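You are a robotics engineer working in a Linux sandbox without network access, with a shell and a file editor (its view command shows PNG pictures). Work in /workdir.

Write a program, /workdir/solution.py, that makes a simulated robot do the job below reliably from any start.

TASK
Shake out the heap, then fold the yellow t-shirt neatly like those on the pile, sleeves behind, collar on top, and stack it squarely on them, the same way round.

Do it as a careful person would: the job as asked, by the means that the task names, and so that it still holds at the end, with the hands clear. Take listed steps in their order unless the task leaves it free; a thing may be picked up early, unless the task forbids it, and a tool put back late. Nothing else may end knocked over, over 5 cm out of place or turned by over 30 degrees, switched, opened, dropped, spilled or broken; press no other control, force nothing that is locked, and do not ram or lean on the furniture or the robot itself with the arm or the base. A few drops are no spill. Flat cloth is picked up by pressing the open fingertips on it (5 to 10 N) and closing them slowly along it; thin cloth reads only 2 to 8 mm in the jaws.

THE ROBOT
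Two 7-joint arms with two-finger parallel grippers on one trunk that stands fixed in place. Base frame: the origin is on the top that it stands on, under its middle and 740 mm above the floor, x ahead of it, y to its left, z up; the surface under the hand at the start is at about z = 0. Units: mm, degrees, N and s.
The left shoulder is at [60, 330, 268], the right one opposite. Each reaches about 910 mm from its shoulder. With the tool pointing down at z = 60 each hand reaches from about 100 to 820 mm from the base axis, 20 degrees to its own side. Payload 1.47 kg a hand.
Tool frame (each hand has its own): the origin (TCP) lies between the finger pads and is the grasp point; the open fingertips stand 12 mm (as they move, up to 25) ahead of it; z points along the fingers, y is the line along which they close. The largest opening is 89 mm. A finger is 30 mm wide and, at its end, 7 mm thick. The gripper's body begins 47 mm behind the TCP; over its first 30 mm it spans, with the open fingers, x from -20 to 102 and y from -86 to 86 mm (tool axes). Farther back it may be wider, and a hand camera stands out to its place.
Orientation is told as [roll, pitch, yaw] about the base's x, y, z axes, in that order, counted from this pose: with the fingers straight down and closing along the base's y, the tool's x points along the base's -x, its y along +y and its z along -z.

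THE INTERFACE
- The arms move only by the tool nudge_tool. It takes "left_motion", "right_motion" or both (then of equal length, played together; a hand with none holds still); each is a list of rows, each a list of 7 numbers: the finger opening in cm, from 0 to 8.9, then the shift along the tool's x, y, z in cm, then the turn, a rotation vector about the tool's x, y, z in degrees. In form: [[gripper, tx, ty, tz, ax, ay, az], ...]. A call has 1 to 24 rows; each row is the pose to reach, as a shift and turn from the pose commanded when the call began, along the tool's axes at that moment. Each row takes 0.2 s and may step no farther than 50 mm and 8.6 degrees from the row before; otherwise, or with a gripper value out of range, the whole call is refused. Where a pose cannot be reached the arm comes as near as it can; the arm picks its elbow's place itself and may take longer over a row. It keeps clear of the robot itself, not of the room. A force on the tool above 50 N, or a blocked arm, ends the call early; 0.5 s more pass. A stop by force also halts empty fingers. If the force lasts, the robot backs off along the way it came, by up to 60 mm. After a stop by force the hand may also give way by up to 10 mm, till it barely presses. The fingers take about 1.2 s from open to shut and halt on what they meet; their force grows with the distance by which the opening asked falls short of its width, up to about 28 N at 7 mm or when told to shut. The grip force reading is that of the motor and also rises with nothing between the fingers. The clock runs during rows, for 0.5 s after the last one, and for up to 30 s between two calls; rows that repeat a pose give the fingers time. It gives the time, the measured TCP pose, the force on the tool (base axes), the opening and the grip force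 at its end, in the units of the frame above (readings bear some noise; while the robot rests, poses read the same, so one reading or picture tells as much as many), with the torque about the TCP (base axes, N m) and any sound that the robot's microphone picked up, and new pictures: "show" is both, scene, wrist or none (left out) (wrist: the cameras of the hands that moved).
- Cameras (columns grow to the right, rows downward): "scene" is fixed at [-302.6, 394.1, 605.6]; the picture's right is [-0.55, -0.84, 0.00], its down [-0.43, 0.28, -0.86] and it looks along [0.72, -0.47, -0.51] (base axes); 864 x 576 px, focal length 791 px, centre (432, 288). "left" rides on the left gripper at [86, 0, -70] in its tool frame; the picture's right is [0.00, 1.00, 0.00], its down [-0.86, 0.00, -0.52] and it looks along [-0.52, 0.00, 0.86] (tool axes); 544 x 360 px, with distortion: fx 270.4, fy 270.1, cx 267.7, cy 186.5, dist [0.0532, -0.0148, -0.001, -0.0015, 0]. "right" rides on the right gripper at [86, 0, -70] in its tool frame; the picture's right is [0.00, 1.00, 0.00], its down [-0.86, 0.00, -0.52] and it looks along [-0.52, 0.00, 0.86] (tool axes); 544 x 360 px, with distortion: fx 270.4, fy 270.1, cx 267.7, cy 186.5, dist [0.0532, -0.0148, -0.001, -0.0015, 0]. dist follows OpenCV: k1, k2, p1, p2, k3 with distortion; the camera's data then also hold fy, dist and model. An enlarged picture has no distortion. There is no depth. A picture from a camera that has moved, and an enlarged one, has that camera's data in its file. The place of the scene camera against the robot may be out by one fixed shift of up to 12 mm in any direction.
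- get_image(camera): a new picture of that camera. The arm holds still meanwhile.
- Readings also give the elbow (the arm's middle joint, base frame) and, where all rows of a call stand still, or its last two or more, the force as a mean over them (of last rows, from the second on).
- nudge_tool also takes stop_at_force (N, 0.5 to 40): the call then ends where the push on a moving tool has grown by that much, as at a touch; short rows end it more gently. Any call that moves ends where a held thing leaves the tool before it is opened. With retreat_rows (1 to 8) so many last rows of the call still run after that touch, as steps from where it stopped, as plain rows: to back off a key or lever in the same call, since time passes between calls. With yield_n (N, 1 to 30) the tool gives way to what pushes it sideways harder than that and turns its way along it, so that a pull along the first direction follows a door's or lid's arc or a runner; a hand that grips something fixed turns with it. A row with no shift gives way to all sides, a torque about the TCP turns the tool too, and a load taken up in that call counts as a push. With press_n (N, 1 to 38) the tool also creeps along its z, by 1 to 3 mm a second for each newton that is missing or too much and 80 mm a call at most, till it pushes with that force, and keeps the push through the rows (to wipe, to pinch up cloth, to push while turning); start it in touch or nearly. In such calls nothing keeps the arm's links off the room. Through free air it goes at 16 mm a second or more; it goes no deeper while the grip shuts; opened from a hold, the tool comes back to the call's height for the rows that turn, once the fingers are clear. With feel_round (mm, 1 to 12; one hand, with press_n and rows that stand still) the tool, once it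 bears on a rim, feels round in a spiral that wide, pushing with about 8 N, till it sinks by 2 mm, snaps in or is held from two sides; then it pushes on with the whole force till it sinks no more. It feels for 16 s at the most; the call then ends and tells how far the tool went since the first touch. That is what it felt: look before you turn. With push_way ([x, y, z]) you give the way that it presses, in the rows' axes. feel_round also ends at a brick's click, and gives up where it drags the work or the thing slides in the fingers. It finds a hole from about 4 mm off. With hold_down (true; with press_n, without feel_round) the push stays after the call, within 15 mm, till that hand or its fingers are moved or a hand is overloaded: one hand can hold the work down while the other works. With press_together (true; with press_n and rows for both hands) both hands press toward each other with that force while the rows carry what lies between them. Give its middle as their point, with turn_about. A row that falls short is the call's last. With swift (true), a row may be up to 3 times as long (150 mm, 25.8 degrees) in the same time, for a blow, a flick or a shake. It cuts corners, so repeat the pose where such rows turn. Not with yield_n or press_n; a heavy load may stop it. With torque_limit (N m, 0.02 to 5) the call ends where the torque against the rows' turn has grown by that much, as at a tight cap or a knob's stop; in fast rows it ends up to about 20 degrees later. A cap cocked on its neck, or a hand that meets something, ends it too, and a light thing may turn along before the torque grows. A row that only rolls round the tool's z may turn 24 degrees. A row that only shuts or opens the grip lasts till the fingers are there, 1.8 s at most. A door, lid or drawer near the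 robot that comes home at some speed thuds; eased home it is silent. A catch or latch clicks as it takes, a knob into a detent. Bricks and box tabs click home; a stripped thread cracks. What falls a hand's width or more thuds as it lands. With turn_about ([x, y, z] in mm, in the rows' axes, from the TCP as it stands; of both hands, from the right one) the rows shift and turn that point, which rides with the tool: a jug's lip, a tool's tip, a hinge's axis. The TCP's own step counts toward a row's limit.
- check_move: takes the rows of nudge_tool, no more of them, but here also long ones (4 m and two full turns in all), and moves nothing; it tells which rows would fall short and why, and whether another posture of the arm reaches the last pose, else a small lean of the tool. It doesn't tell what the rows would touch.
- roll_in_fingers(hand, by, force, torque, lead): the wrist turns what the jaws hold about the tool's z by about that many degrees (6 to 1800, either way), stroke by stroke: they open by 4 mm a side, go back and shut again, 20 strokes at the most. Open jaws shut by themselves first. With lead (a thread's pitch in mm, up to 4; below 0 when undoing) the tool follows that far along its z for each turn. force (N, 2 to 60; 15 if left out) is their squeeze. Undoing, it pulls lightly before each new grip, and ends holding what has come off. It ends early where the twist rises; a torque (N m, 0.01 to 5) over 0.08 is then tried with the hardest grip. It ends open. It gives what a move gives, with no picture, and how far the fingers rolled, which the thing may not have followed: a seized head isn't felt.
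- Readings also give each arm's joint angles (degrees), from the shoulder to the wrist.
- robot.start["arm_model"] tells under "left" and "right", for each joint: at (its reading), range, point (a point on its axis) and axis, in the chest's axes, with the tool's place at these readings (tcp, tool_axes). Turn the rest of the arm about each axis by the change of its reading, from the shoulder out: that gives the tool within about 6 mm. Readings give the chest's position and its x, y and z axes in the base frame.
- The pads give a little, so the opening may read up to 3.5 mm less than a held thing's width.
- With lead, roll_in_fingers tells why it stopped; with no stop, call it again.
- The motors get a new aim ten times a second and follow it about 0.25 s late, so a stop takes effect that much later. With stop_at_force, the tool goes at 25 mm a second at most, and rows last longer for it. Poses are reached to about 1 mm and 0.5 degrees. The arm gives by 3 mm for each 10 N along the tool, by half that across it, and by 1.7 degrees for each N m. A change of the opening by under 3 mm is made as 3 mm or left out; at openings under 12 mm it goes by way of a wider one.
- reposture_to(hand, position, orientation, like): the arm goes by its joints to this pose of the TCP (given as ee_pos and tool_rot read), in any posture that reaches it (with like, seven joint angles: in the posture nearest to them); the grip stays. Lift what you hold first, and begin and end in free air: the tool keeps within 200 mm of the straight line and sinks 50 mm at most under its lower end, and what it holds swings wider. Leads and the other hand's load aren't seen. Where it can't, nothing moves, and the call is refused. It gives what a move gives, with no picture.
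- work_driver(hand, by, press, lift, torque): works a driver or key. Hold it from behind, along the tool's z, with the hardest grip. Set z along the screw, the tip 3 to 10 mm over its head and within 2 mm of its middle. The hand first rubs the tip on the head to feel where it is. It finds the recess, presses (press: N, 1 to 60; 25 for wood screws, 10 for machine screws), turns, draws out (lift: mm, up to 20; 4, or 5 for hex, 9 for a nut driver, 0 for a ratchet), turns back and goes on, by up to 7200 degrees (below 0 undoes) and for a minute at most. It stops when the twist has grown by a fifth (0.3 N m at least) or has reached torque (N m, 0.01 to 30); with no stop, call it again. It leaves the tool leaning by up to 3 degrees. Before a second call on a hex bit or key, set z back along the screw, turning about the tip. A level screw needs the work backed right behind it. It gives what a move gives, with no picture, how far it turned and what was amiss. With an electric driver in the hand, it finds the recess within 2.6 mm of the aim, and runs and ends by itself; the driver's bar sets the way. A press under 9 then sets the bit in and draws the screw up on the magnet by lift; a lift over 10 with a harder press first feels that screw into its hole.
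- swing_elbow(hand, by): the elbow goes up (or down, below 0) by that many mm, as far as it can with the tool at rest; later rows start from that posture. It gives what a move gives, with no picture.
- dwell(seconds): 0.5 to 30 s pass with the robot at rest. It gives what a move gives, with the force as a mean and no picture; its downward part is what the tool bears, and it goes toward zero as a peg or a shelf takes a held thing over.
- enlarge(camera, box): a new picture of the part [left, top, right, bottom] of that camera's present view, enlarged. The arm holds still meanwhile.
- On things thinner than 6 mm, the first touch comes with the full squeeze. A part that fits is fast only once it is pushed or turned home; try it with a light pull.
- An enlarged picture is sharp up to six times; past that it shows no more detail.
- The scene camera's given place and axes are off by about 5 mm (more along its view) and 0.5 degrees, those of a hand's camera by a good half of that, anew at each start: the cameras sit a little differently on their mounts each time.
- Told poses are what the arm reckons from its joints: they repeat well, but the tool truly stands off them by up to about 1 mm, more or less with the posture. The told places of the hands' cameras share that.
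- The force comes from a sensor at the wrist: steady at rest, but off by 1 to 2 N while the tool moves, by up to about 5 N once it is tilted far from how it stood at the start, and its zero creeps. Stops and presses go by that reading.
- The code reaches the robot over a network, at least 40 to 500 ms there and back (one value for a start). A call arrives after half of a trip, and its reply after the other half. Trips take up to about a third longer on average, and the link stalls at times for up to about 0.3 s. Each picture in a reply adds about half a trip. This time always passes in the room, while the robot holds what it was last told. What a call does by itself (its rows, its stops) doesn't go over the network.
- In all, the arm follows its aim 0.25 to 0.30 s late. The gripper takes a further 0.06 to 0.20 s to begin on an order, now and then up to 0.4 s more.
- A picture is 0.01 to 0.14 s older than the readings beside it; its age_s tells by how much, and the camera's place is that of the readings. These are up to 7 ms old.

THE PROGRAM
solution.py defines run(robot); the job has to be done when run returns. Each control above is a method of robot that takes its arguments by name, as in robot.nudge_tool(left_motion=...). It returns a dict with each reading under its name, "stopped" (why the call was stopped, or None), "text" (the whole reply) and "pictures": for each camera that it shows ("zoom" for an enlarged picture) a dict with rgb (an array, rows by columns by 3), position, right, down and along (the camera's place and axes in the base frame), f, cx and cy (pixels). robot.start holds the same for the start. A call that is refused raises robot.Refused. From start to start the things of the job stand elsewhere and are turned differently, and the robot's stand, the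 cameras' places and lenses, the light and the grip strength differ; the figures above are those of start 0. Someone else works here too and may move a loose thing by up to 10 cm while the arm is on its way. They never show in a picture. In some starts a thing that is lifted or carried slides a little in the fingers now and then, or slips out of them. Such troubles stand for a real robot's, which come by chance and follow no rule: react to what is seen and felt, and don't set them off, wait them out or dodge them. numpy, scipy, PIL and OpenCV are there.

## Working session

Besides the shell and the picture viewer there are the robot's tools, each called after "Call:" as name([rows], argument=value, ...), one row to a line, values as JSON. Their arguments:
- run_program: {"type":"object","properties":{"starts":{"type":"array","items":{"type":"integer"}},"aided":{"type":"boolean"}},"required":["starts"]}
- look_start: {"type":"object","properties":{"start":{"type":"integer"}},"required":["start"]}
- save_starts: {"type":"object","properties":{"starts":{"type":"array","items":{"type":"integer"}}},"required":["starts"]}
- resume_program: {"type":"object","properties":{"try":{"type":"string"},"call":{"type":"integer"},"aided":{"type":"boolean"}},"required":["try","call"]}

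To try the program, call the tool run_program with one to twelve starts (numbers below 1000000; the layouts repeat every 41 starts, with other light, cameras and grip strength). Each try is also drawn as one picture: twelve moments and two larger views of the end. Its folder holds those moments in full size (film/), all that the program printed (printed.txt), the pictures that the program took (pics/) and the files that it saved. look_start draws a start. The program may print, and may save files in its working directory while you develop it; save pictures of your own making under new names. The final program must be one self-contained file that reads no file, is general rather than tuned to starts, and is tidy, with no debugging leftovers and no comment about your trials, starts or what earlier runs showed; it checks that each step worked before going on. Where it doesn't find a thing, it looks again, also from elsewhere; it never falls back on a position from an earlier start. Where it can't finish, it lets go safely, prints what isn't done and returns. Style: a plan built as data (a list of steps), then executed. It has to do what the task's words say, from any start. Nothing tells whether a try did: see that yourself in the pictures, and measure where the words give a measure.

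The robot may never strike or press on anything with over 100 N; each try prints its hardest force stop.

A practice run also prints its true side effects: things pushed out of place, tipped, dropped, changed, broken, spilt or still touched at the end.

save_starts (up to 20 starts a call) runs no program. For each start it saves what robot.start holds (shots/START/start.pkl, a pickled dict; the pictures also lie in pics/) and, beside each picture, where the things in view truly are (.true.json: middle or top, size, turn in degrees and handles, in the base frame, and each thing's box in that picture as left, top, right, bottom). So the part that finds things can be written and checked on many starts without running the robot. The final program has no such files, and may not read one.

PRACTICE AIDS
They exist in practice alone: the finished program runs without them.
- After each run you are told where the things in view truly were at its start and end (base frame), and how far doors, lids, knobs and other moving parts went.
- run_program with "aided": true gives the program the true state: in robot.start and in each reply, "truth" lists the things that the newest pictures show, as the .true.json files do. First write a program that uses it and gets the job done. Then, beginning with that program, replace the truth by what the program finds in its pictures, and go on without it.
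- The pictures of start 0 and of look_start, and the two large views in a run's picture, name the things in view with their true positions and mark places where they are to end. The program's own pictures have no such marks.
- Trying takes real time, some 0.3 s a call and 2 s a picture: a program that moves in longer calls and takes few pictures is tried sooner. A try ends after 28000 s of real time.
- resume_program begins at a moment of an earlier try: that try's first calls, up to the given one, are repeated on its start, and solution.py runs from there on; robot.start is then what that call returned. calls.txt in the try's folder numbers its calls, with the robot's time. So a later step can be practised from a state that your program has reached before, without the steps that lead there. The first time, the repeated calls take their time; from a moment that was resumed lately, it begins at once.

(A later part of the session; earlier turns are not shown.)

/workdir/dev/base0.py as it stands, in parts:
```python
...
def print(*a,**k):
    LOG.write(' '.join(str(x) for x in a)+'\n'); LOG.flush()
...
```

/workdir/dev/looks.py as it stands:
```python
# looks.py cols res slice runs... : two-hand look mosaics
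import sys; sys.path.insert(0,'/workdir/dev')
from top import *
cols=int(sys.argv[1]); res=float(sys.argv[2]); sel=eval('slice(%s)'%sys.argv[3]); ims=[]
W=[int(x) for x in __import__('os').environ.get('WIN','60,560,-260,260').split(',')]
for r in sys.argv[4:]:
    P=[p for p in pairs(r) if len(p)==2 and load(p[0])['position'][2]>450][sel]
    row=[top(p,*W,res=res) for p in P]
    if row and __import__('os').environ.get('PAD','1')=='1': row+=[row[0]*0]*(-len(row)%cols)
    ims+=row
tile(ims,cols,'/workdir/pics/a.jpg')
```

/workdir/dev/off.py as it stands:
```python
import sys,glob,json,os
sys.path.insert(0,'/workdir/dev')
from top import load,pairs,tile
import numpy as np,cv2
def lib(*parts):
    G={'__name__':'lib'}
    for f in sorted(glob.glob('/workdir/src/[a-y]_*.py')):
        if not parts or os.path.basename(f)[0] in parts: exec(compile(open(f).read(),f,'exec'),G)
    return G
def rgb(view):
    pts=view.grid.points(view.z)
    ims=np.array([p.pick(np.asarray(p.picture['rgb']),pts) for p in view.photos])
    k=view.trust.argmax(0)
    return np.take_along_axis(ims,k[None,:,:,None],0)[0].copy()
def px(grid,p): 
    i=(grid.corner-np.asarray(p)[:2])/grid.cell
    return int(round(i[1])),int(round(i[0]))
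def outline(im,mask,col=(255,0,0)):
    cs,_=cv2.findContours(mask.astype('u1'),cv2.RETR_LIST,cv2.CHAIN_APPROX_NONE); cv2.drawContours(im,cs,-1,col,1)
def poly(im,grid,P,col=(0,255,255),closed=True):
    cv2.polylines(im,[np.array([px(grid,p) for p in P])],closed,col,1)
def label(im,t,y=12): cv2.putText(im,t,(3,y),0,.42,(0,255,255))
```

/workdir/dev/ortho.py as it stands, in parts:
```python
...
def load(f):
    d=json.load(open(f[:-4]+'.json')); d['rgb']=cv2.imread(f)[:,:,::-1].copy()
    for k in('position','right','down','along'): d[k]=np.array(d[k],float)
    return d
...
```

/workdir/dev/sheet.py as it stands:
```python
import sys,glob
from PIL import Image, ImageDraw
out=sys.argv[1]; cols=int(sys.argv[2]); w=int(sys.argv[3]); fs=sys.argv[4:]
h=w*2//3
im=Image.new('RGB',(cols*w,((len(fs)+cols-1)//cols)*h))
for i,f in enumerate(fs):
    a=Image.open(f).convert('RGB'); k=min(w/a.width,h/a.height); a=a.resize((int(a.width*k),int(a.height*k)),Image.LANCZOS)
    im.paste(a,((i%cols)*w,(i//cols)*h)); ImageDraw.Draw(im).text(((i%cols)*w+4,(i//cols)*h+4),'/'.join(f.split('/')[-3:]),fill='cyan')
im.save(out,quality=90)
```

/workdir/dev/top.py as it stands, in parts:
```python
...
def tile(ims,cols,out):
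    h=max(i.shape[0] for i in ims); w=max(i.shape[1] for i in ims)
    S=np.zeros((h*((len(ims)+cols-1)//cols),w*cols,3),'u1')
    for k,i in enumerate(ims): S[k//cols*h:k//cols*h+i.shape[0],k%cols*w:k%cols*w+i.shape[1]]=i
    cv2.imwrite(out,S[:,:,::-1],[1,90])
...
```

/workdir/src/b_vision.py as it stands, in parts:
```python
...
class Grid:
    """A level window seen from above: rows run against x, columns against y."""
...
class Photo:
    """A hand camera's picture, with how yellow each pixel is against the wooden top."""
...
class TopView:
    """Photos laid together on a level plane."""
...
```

```bash
cd /workdir; for s in 1 4; do sed -n '/fold edge/,$p' runs/011_start$s/log.txt | cut -c1-330; done
```

```text
fold edge [291.6, -10.2] pile [318.0, 484.0] [-0.9, -0.4]
#68 [1104s t=168.6] nudge {'swift': True}  | l [269, -8, 104] [0, 0, -90] F[0.2, 0.0, 0.1] w64.0 e79 j41,142,147
#69 [1108s t=169.9] nudge   | l [270, -11, 50] [0, 0, -90] F[0.4, -0.1, 0.0] w64.0 e113 j41,143,150
#70 [1164s t=174.3] nudge {'press_n': 7}  | l [270, -11, 31] [0, 0, -91] F[-1.1, 0.2, 6.3] w6.3 e126 j41,144,152
#71 [1203s t=178.0] nudge {'show': 'both'}  | l [310, 9, 313] [0, 0, -91] F[0.0, 0.0, -0.7] w5.9 e34 j37,117,139
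#72 [1228s t=181.5] nudge   | l [366, 189, 332] [-16, -8, -141] F[0.2, 0.0, -0.7] w5.2 e54 j32,111,64
#73 [1244s t=183.8] nudge   | l [397, 343, 333] [5, -17, 166] F[-0.1, 0.1, -0.9] w5.2 e50 j31,111,-9
#74 [1263s t=186.3] nudge   | l [434, 540, 309] [0, 0, 116] F[0.4, -0.1, -0.3] w5.2 e32 j33,114,-81
    truth [[395.0, 526.0, 66.0], [430.0, 518.0, 86.0], [478.0, 479.0, 163.0], [362.0, 576.0, 146.0]] neck [445.0, 553.0, 109.0] open 0.2 top 309.0
#76 [1276s t=188.3] swing {'hand': 'left', 'by': 200}  | l [434, 541, 309] [0, 0, 116] F[0.3, -0.2, -0.4] w5.2 e41 j21,114,-85
#77 [1314s t=192.4] nudge   | l [233, 443, 77] [11, 1, 116] F[3.2, 1.4, 5.7] w5.2 e-77 j2,168,-76
#78 [1340s t=195.2] nudge   | l [233, 444, 78] [11, 1, 117] F[-0.9, -0.3, 0.7] w50.0 e-80 j2,169,-76
#79 [1350s t=197.3] nudge   | l [232, 443, 194] [24, -4, 115] F[0.2, -0.4, -0.2] w50.0 e-66 j7,148,-75
#80 [1352s t=198.6] swing {'hand': 'left', 'by': 200}  | l [232, 443, 194] [24, -4, 115] F[0.1, -0.2, -0.1] w50.0 e-60 j2,148,-77
#82 [1355s t=200.8] nudge {'show': 'wrist', 'swift': True}  | l [298, 483, 380] [0, 28, 68] F[0.2, -0.1, 0.0] w88.8 e-24 j18,108,-134
    truth [[395.0, 538.0, 48.0], [400.0, 488.0, 59.0], [382.0, 442.0, 61.0], [321.0, 571.0, 43.0]] neck [368.0, 533.0, 60.0] open 0.2 top 93.0
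fold edge [295.2, -4.4] pile [151.0, -535.0] [1.0, 0.2]
#67 [1029s t=157.1] nudge {'swift': True}  | r [260, -4, 123] [0, 0, 91] F[-0.1, -0.2, -0.2] w49.6 e52 j32,144,144
#68 [1035s t=158.5] nudge   | r [260, -5, 49] [0, 0, 91] F[-0.2, 0.0, 0.1] w49.6 e106 j31,147,151
#69 [1095s t=162.4] nudge {'press_n': 7}  | r [262, -3, 32] [0, 0, 90] F[1.2, -1.2, 5.7] w4.8 e121 j32,147,154
#70 [1150s t=166.0] nudge {'show': 'both'}  | r [310, -25, 313] [0, 0, 90] F[-0.1, -0.3, -0.9] w4.5 e16 j28,120,135
#71 [1178s t=168.7] nudge   | r [376, -211, 331] [17, 6, 93] F[0.1, 0.2, -0.5] w4.5 e51 j17,111,108
#72 [1196s t=170.7] nudge   | r [392, -384, 332] [18, -4, 93] F[0.2, 0.4, -0.9] w4.5 e49 j6,111,80
#73 [1214s t=172.8] nudge   | r [322, -544, 332] [13, -13, 94] F[0.8, 0.3, -1.3] w4.5 e31 j-1,110,52
#74 [1237s t=175.6] nudge   | r [179, -646, 332] [4, -17, 96] F[0.5, 0.0, -1.5] w4.5 e-19 j-8,110,28
#75 [1247s t=176.9] swing {'hand': 'right', 'by': 200}  | r [179, -646, 333] [4, -18, 96] F[0.5, 0.0, -1.2] w4.5 e-1 j-17,110,24
#76 [1267s t=179.7] nudge  STOP stopped in row 6 (right hand): the arm was blocked (forearm on something outside); the commanded pose is now the measured one | r [67, -585, 317] [2, -21, 98] F[0.1, 0.2, -1.5] w4.5 e-76 j-32,124,19
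SETBACK stopped in row 6 (right hand): the arm was blocked (forearm on something outside); the commanded pose is now the measured one
```

View /workdir/pics/b.jpg

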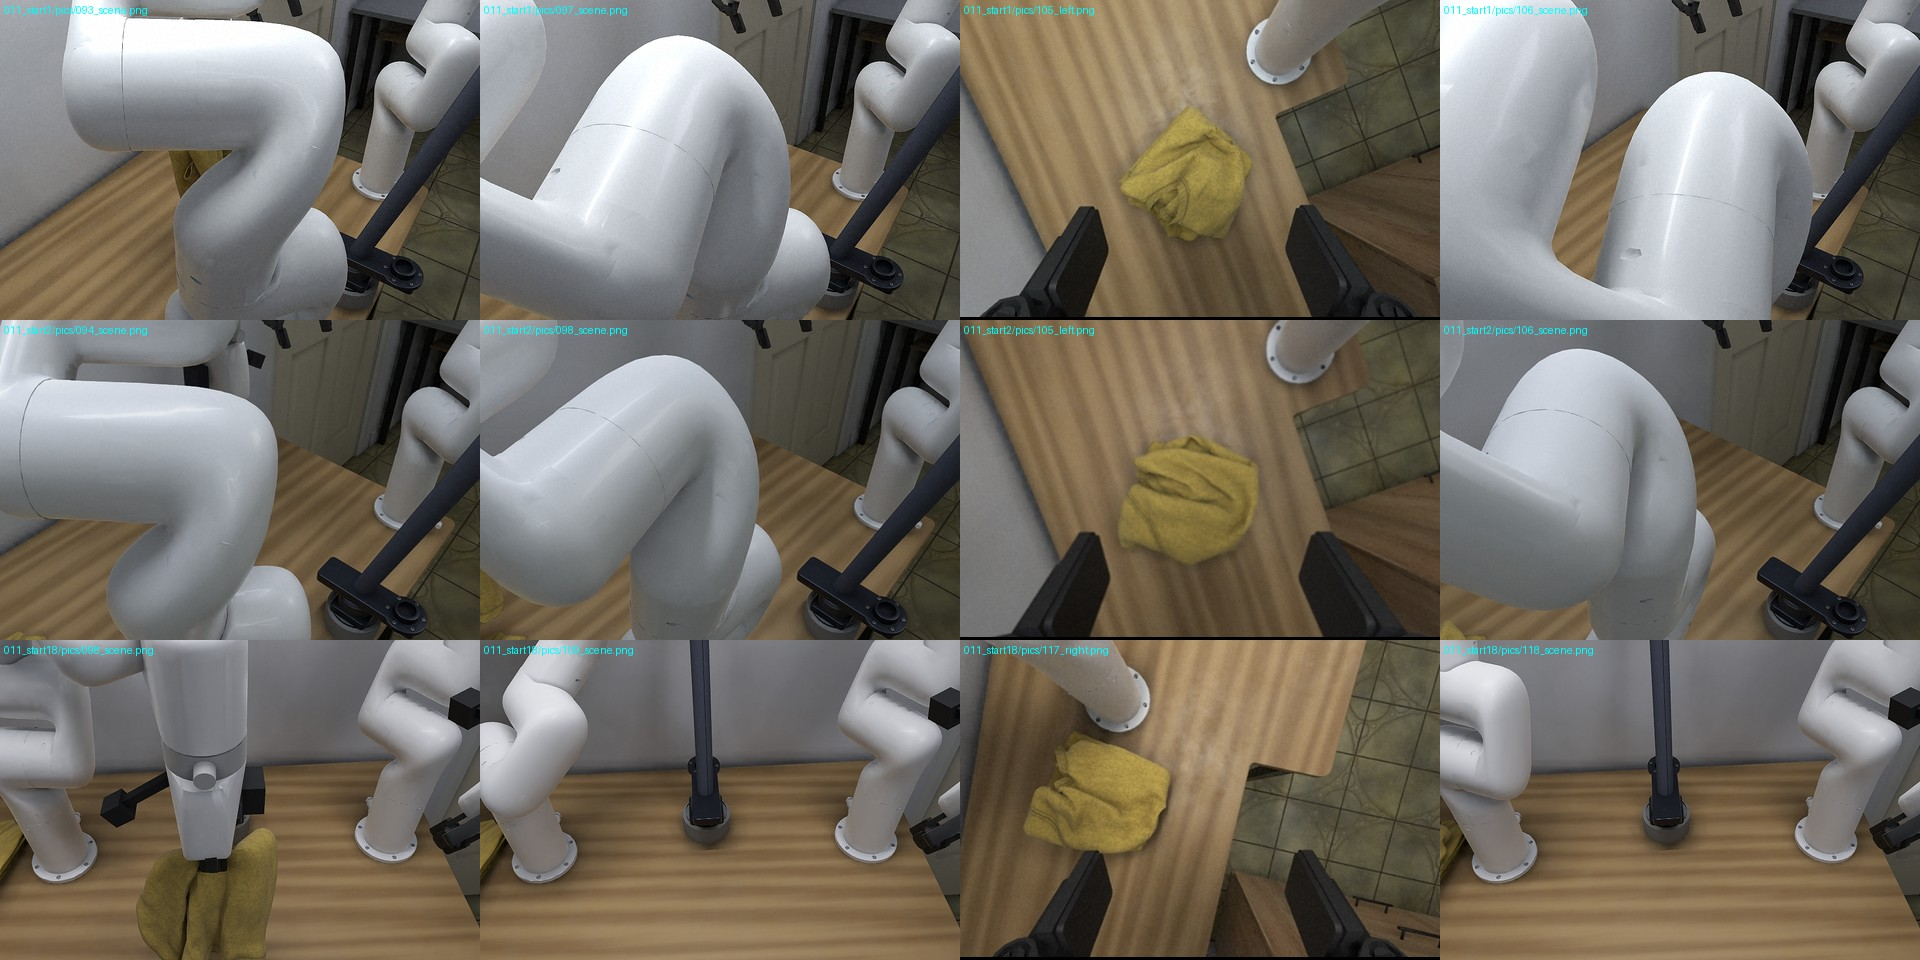

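```bash
cd /workdir; ls shots | tr '\n' ' '; ls shots/3/pics; python - <<'E'
import json,glob,numpy as np,re,os
rows={}
for f in glob.glob('shots/*/pics/*.true.json'):
    s=int(f.split('/')[1]); T=json.load(open(f)); T=T if isinstance(T,list) else T['things']
    for t in T:
        if t['name'].startswith('folded'):
            if s not in rows or t['centre'][2]>rows[s]['centre'][2]: rows[s]=t
print(len(rows)); print(rows[min(rows)])
for s in sorted(rows):
    t=rows[s]; print(s,t['centre'],t['yaw'])
E
grep -h "pile" runs/0*/printed.txt runs/0*/log.txt 2>/dev/null | head -40; ls runs/009_start*/ -d; ls runs/009_start12/ runs/009_start12/pics
```

```text
0 1 10 11 12 13 14 15 16 17 18 19 2 20 21 22 23 24 25 26 27 28 29 3 30 4 5 6 7 8 9 000_left.json
000_left.png
000_left.true.json
000_right.json
000_right.png
000_right.true.json
000_scene.json
000_scene.png
000_scene.true.json
17
{'name': 'folded yellow t-shirt', 'centre': [305.0, 506.0, 31.0], 'size': [189.0, 229.0, 21.0], 'yaw': -88.0, 'tilt': 0, 'foot_top_z': [21.0, 42.0]}
0 [305.0, 506.0, 31.0] -88.0
1 [318.0, 484.0, 31.0] -64.0
2 [351.0, 521.0, 31.0] -123.0
3 [350.0, 562.0, 31.0] -105.0
6 [288.0, 511.0, 31.0] -63.0
7 [279.0, 479.0, 31.0] -108.0
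12 [386.0, 494.0, 31.0] -123.0
13 [341.0, 509.0, 31.0] -112.0
14 [298.0, 502.0, 31.0] -90.0
15 [366.0, 510.0, 31.0] -111.0
17 [176.0, -502.0, 31.0] 94.0
19 [361.0, 521.0, 31.0] -86.0
20 [368.0, 482.0, 31.0] -85.0
21 [289.0, 501.0, 31.0] -117.0
22 [348.0, 547.0, 31.0] -114.0
24 [302.0, 549.0, 31.0] -76.0
25 [311.0, 483.0, 31.0] -72.0
fold edge [291.6, -10.2] pile [318.0, 484.0] [-0.9, -0.4]
fold edge [306.3, -4.9] pile [75.0, -513.0] [1.0, -0.2]
fold edge [315.7, -1.5] pile [351.0, 521.0] [-0.8, 0.5]
fold edge [295.2, -4.4] pile [151.0, -535.0] [1.0, 0.2]
fold edge [306.2, -99.5] pile [66.0, -511.0] [1.0, 0.1]
runs/009_start10/
runs/009_start11/
runs/009_start14/
runs/009_start16/
runs/009_start18/
runs/009_start23/
runs/009_start26/
runs/009_start27/
runs/009_start29/
runs/009_start30/
runs/009_start7/
runs/009_start8/ls: cannot access 'runs/009_start12/': No such file or directory
ls: cannot access 'runs/009_start12/pics': No such file or directory
```

```bash
cd /workdir; ls runs/009_start10 runs/009_start10/pics; head -c 1500 runs/009_start10/log.txt; grep -l -i "folded" -r runs/*/ --include=*.txt --include=*.json | head -30
```

```text
runs/009_start10:
calls.txt
film
film.png
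log.txt
pics
printed.txt
solution.py

runs/009_start10/pics:
000_left.json
000_left.png
000_right.json
000_right.png
000_scene.json
000_scene.png
001_left.json
001_left.png
001_right.json
001_right.png
001_scene.json
001_scene.png
002_left.json
002_left.png
002_right.json
002_right.png
003_left.json
003_left.png
003_right.json
003_right.png
005_left.json
005_left.png
005_right.json
005_right.png
[3s t=1.7] look stop=None | l [330.1, 109.1, 440.1] [-0.1, 25.8, 0.0] F[-0.5, -0.1, 0.4] w88.7 | r [329.9, -110.2, 440.5] [0.1, 25.6, 0.0] F[-0.1, -0.1, 0.2] w88.7
       [61.3, -3.1, -30.8, 84.3, 13.2, 120.1, -144.7] [49.6, -3.0, -19.6, 84.5, 13.4, 120.1, -145.3] [97.9, 316.8, 563.0] [94.9, -316.0, 563.0]
[10s t=5.8]  stop=None | l [300.3, 520.6, 400.4] [0.0, 31.4, -0.1] F[-0.1, -0.1, 0.0] w88.7 | r [299.6, -519.5, 401.1] [-0.3, 31.6, 0.0] F[0.8, 0.1, 0.8] w88.7
       [80.3, -53.0, -58.6, 92.2, -37.2, 143.5, -160.9] [68.7, -39.0, -62.3, 94.7, -32.5, 134.7, -175.2] [68.0, 552.1, 466.1] [43.0, -500.8, 511.0]
[15s t=9.3]  stop=None | l [300.3, 520.6, 400.8] [0.0, 31.4, -0.1] F[0.0, -0.1, 0.1] w0.0 | r [299.8, -519.4, 400.1] [-0.3, 31.6, 0.0] F[0.3, 0.0, 0.4] w0.0
       [80.3, -53.0, -58.6, 92.1, -37.2, 143.5, -160.9] [68.6, -39.0, -62.3, 94.9, -32.6, 134.5, -175.2] [68.0, 552.1, 466.1] [43.0, -500.8, 511.0]
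[19s t=11.5]  stop=None | l [300.3, 520.6, 400.7] [0.0, 31.4, -0.1] F[0.1, -0.1, 0.2] w44.9 | r [299.8, -519.4, 400.1] [-0.3, 31.6, 0.0] F[0.2, -0.2, 0.4] w45.2
       [80.3, -53.0, -58.6, 92.1, -37.2, 143.5, -160.9] [68.6, -39.0, -62.3, 94.9, -32.6, 134.5, -175.2] [68.0, 552.1, 466.1] [43.0, -500.8, 511.0]
runs/005_start0/printed.txt
```

```bash
cd /workdir; cat dev/top.py; cat > dev/p1.py <<'E'
import sys; sys.path.insert(0,'/workdir/dev')
from off import *
G=lib('a','b','c'); globals().update({k:v for k,v in G.items() if not k.startswith('__')})
ims=[]
fs=[f'runs/011_start{s}/pics/'+sorted(os.listdir(f'runs/011_start{s}/pics'))[7] for s in (0,1,2,3,5,6,7,4,8,9,11,18)]
print(fs)
for f in fs:
    p=load(f); ph=Photo(p); s=np.sign(p['position'][1])
    g=Grid((140,540),(330,730),1) if s>0 else Grid((-80,320),(-750,-350),1)
    v=TopView([ph],g,42); im=rgb(v); label(im,f[5:]); ims.append(im)
tile(ims,4,'pics/a.jpg')
E
python dev/p1.py
```

```text
import sys,glob,re
sys.path.insert(0,'/workdir/dev')
from ortho import *
def top(fs,x0=40,x1=600,y0=-300,y1=300,res=1.0,z=3,grid=True):
    X,Y=np.meshgrid(np.arange(x1,x0,-res),np.arange(y1,y0,-res),indexing='ij')
    best=np.zeros(X.shape); M=np.zeros(X.shape+(3,),'u1')
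    for f in fs:
        c=load(f); im,ok,u,v=ortho(c,X,Y,z)
        fing=(v>222)&(((u>20)&(u<180))|((u>365)&(u<530))) if 'dist' in c else np.zeros_like(ok)
        w=ok*np.where(fing,1e-3,1)/(1+np.hypot(u-272,v-180))
        M[w>best]=im[w>best]; best=np.maximum(w,best)
    if grid:
        for x in range(-200,900,100):
            r=int((x1-x)/res)
            if 0<=r<M.shape[0]: M[r,::6]=255; cv2.putText(M,str(x),(0,r),0,.35,(0,255,255))
        for y in range(-1100,1200,100):
            r=int((y1-y)/res)
            if 0<=r<M.shape[1]: M[::6,r]=255; cv2.putText(M,str(y),(r,10),0,.35,(0,255,255))
    cv2.putText(M,fs[0].split('/')[-3]+' '+fs[0].split('/')[-1][:3],(5,M.shape[0]-6),0,.45,(0,255,255))
    return M
def tile(ims,cols,out):
    h=max(i.shape[0] for i in ims); w=max(i.shape[1] for i in ims)
    S=np.zeros((h*((len(ims)+cols-1)//cols),w*cols,3),'u1')
    for k,i in enumerate(ims): S[k//cols*h:k//cols*h+i.shape[0],k%cols*w:k%cols*w+i.shape[1]]=i
    cv2.imwrite(out,S[:,:,::-1],[1,90])
def pairs(run):
    fs=sorted(f for f in glob.glob(run+'/pics/*t.png') if '/000_' not in f); G={}
    for f in fs: G.setdefault(f.split('/')[-1][:3],[]).append(f)
    return list(G.values())
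if __name__=='__main__':
    cols=int(sys.argv[1]); res=float(sys.argv[2]); sel=eval('slice(%s)'%sys.argv[3])
    tile([top(p,res=res) for r in sys.argv[4:] for p in pairs(r)[sel]],cols,'/workdir/pics/a.jpg')
['runs/011_start0/pics/002_left.png', 'runs/011_start1/pics/002_left.png', 'runs/011_start2/pics/002_left.png', 'runs/011_start3/pics/002_left.png', 'runs/011_start5/pics/002_left.png', 'runs/011_start6/pics/002_left.png', 'runs/011_start7/pics/002_left.png', 'runs/011_start4/pics/002_right.png', 'runs/011_start8/pics/002_right.png', 'runs/011_start9/pics/002_right.png', 'runs/011_start11/pics/002_right.png', 'runs/011_start18/pics/002_right.png']
```

View /workdir/pics/a.jpg

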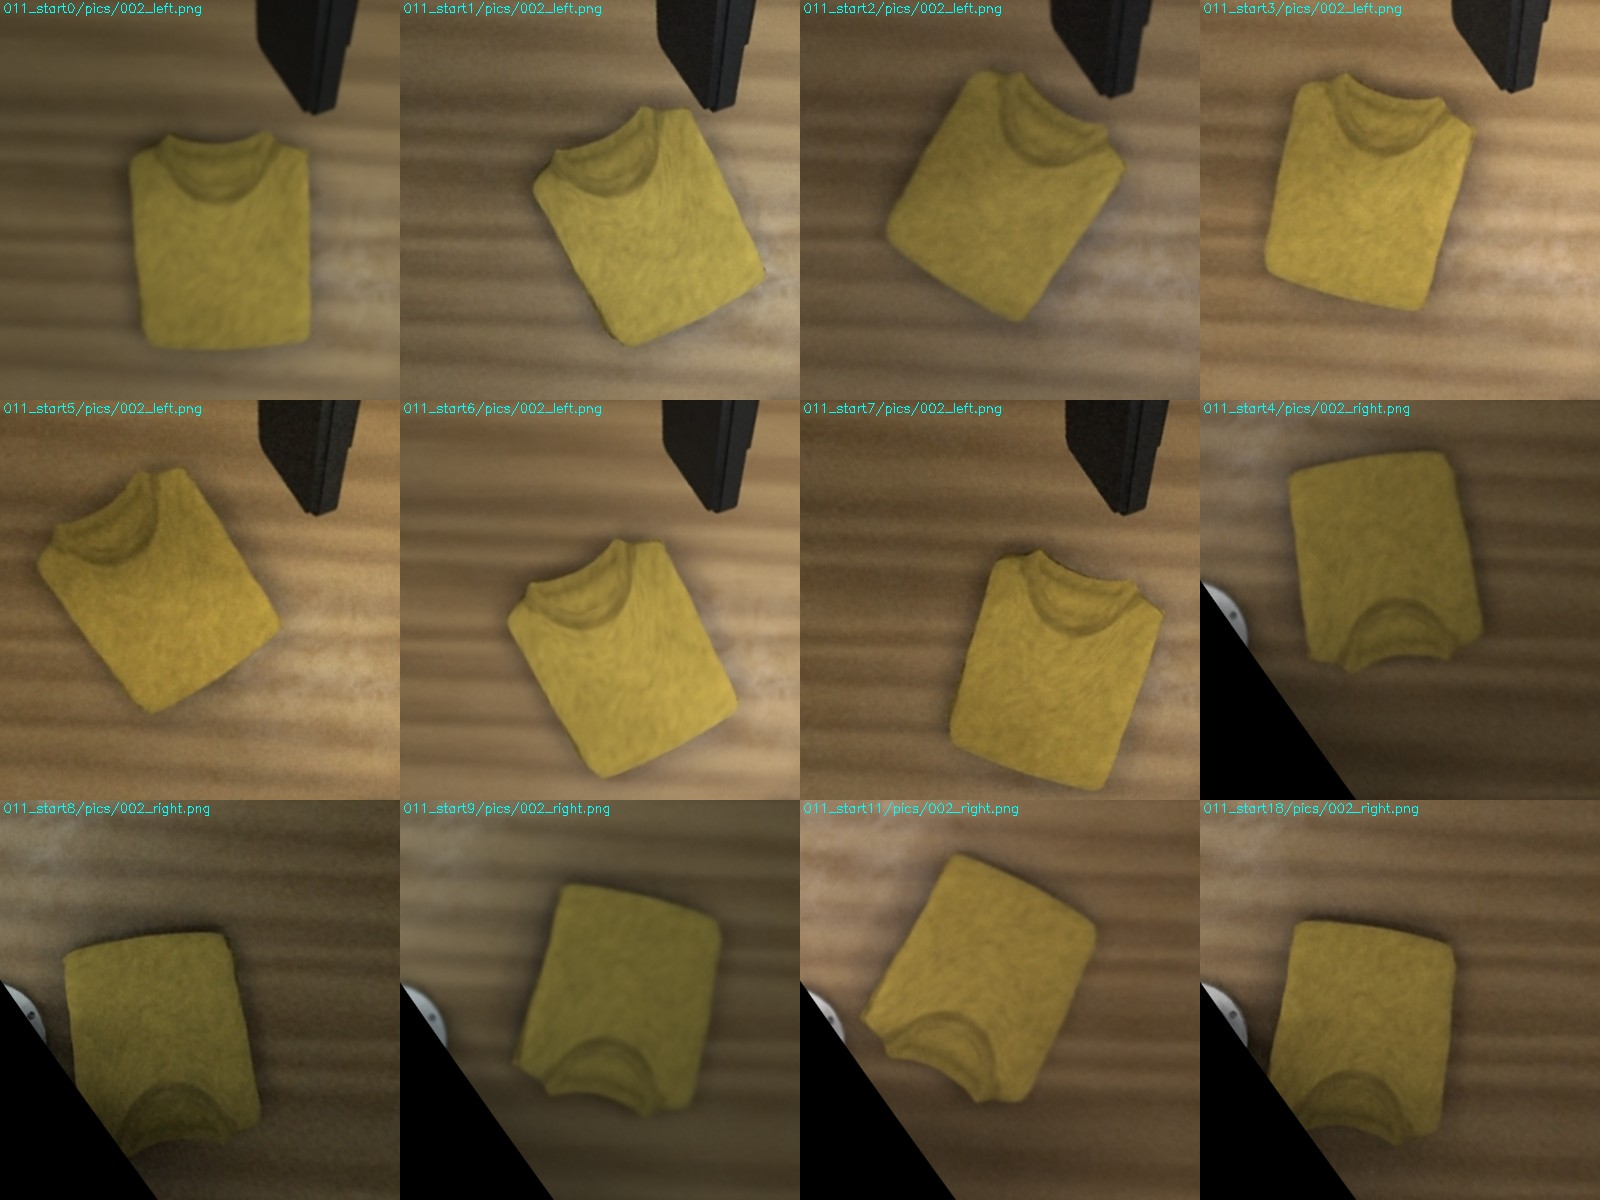

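```bash
cd /workdir; ls runs/011_start4/film; python dev/sheet.py pics/b.jpg 3 640 runs/011_start4/pics/092_scene.png runs/011_start4/pics/092_right.png runs/011_start18/pics/098_scene.png runs/011_start1/pics/093_left.png runs/011_start2/pics/094_left.png runs/011_start18/pics/098_right.png $(ls runs/011_start1/film/* | tail -3) $(ls runs/011_start4/film/* | tail -3)
```

```text
00_0s.png
01_15s.png
02_34s.png
03_51s.png
04_63s.png
05_79s.png
06_95s.png
07_118s.png
08_134s.png
09_152s.png
10_176s.png
11_180s.png
```

View /workdir/pics/b.jpg

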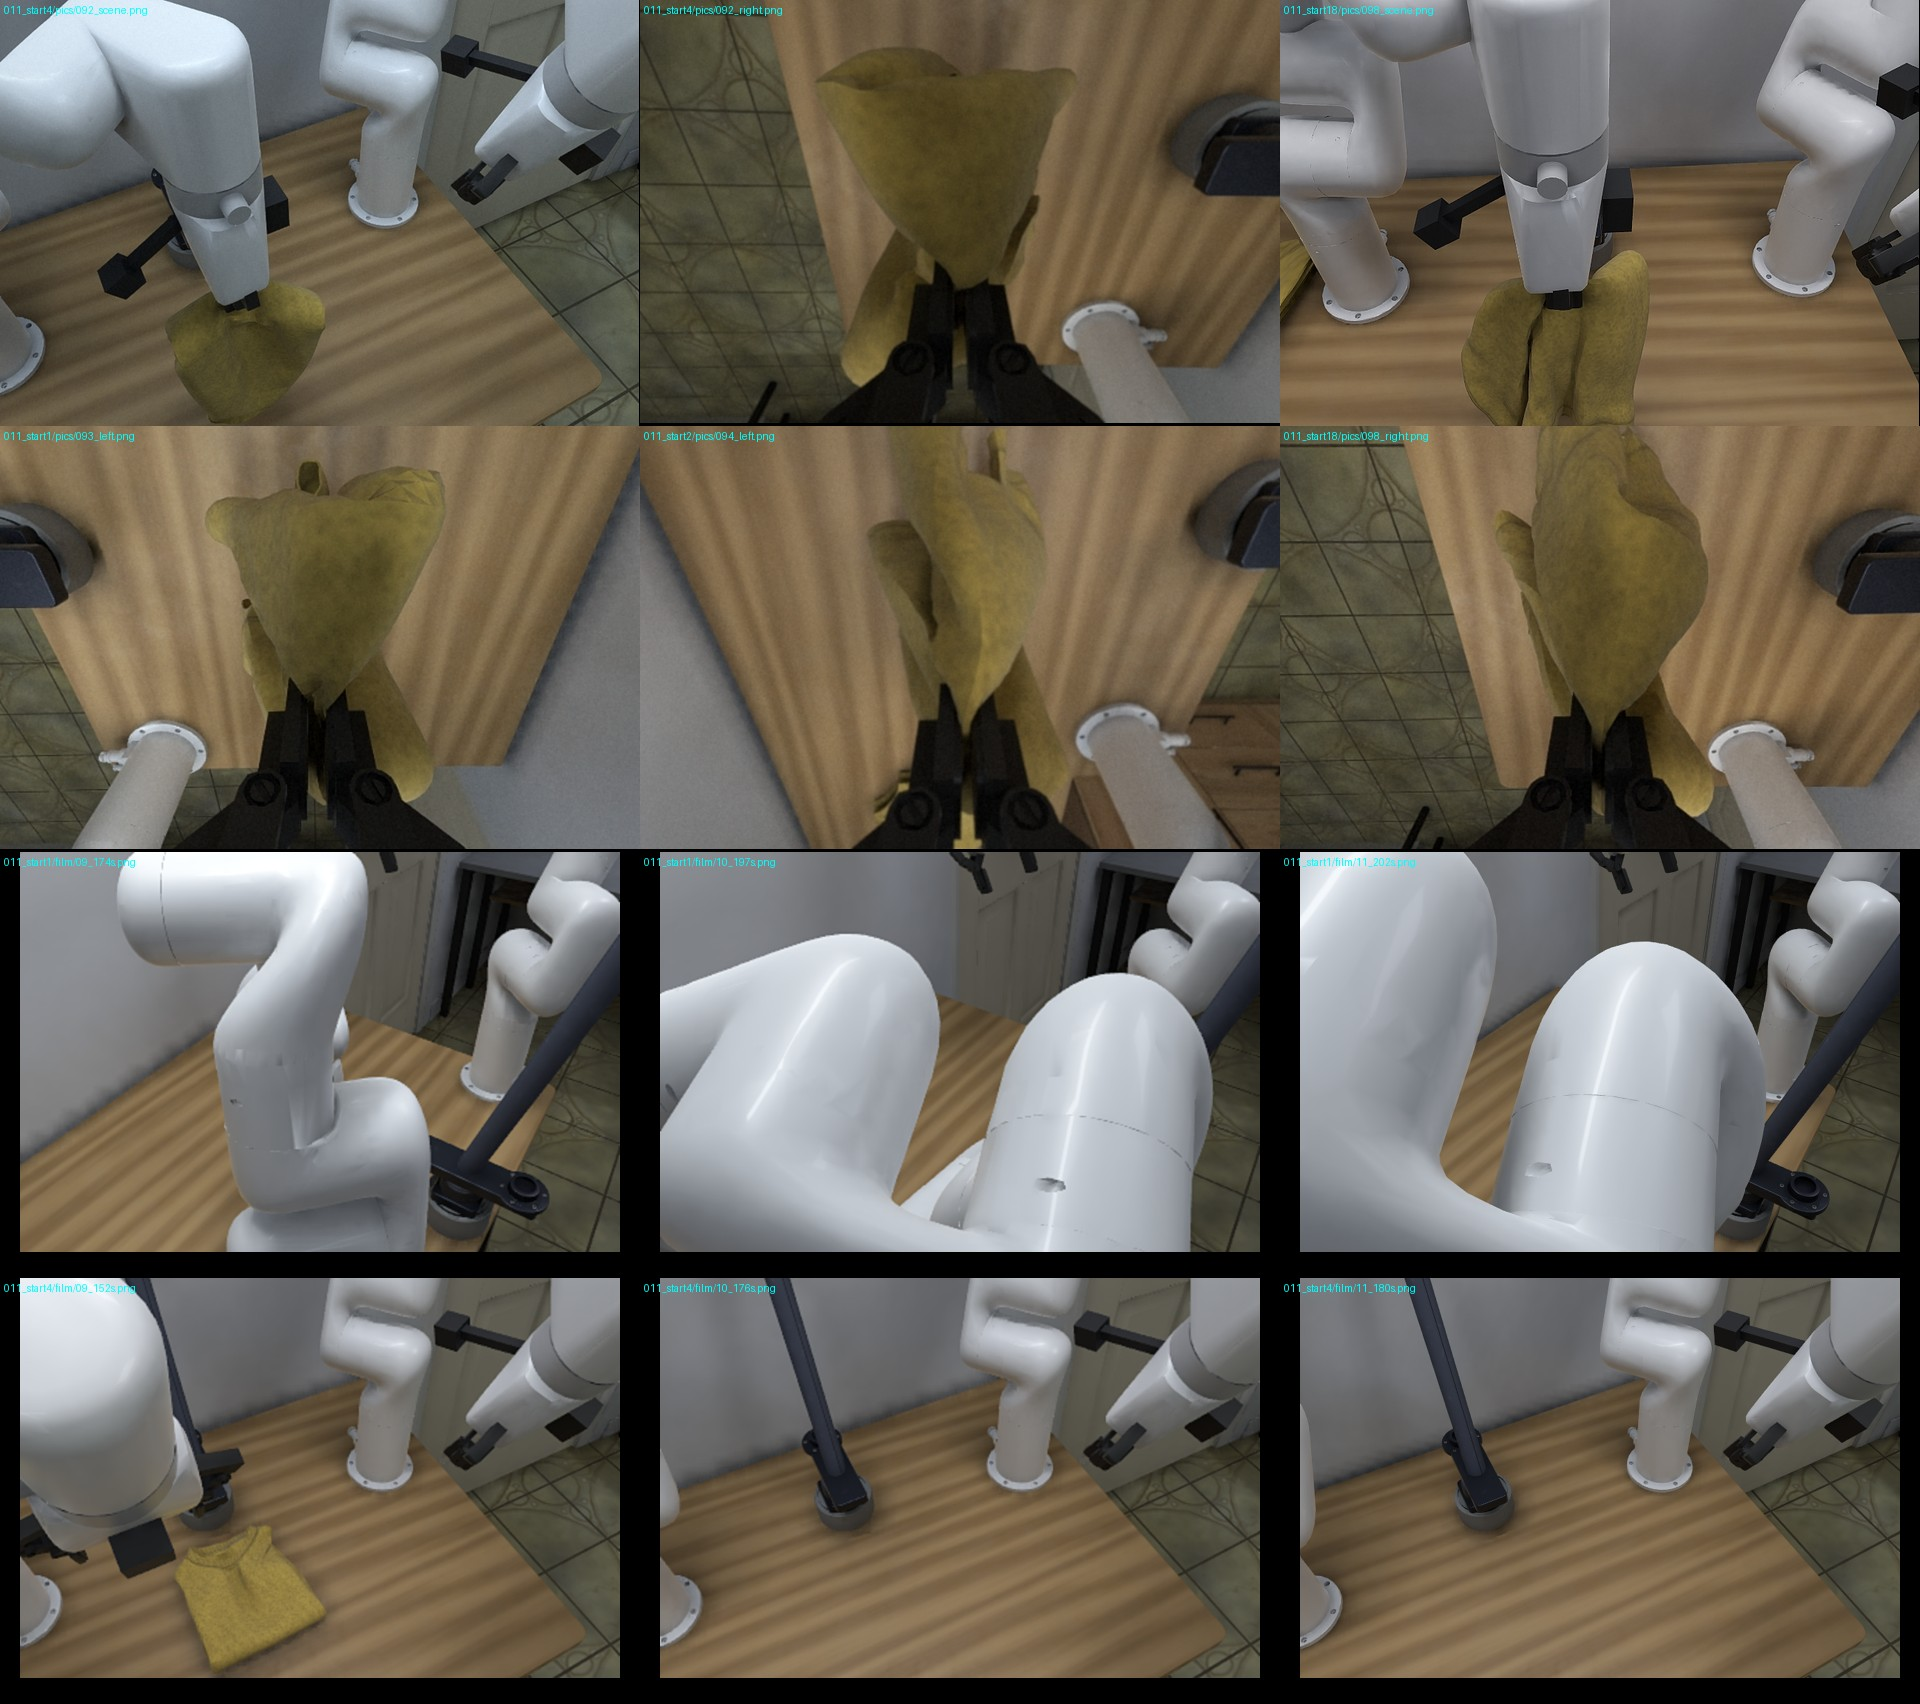

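```bash
cd /workdir; WIN=40,560,-200,200 PAD=0 python dev/looks.py 4 0.9 2,6 runs/011_start1 runs/011_start4;  cat runs/011_start1/calls.txt | sed -n '55,72p' | cut -c1-150; cat runs/011_start4/calls.txt | sed -n '55,70p' | cut -c1-150
```

```text
55 135.8 s nudge_tool
56 137.3 s nudge_tool
57 139.4 s nudge_tool
58 144.9 s nudge_tool
59 146.6 s nudge_tool
60 149.1 s nudge_tool
61 149.5 s check_move
62 154.6 s nudge_tool
63 157.6 s reposture_to
64 160.8 s reposture_to
65 161.1 s check_move
66 163.0 s nudge_tool
67 163.4 s check_move
68 168.6 s nudge_tool
69 169.9 s nudge_tool
70 174.3 s nudge_tool
71 178.0 s nudge_tool
72 181.5 s nudge_tool
55 126.5 s nudge_tool
56 128.5 s nudge_tool
57 134.2 s nudge_tool
58 135.8 s nudge_tool
59 138.3 s nudge_tool
60 138.6 s check_move
61 143.7 s nudge_tool
62 146.3 s reposture_to
63 149.5 s reposture_to
64 149.9 s check_move
65 151.7 s nudge_tool
66 152.1 s check_move
67 157.1 s nudge_tool
68 158.5 s nudge_tool
69 162.4 s nudge_tool
70 166.0 s nudge_tool
```

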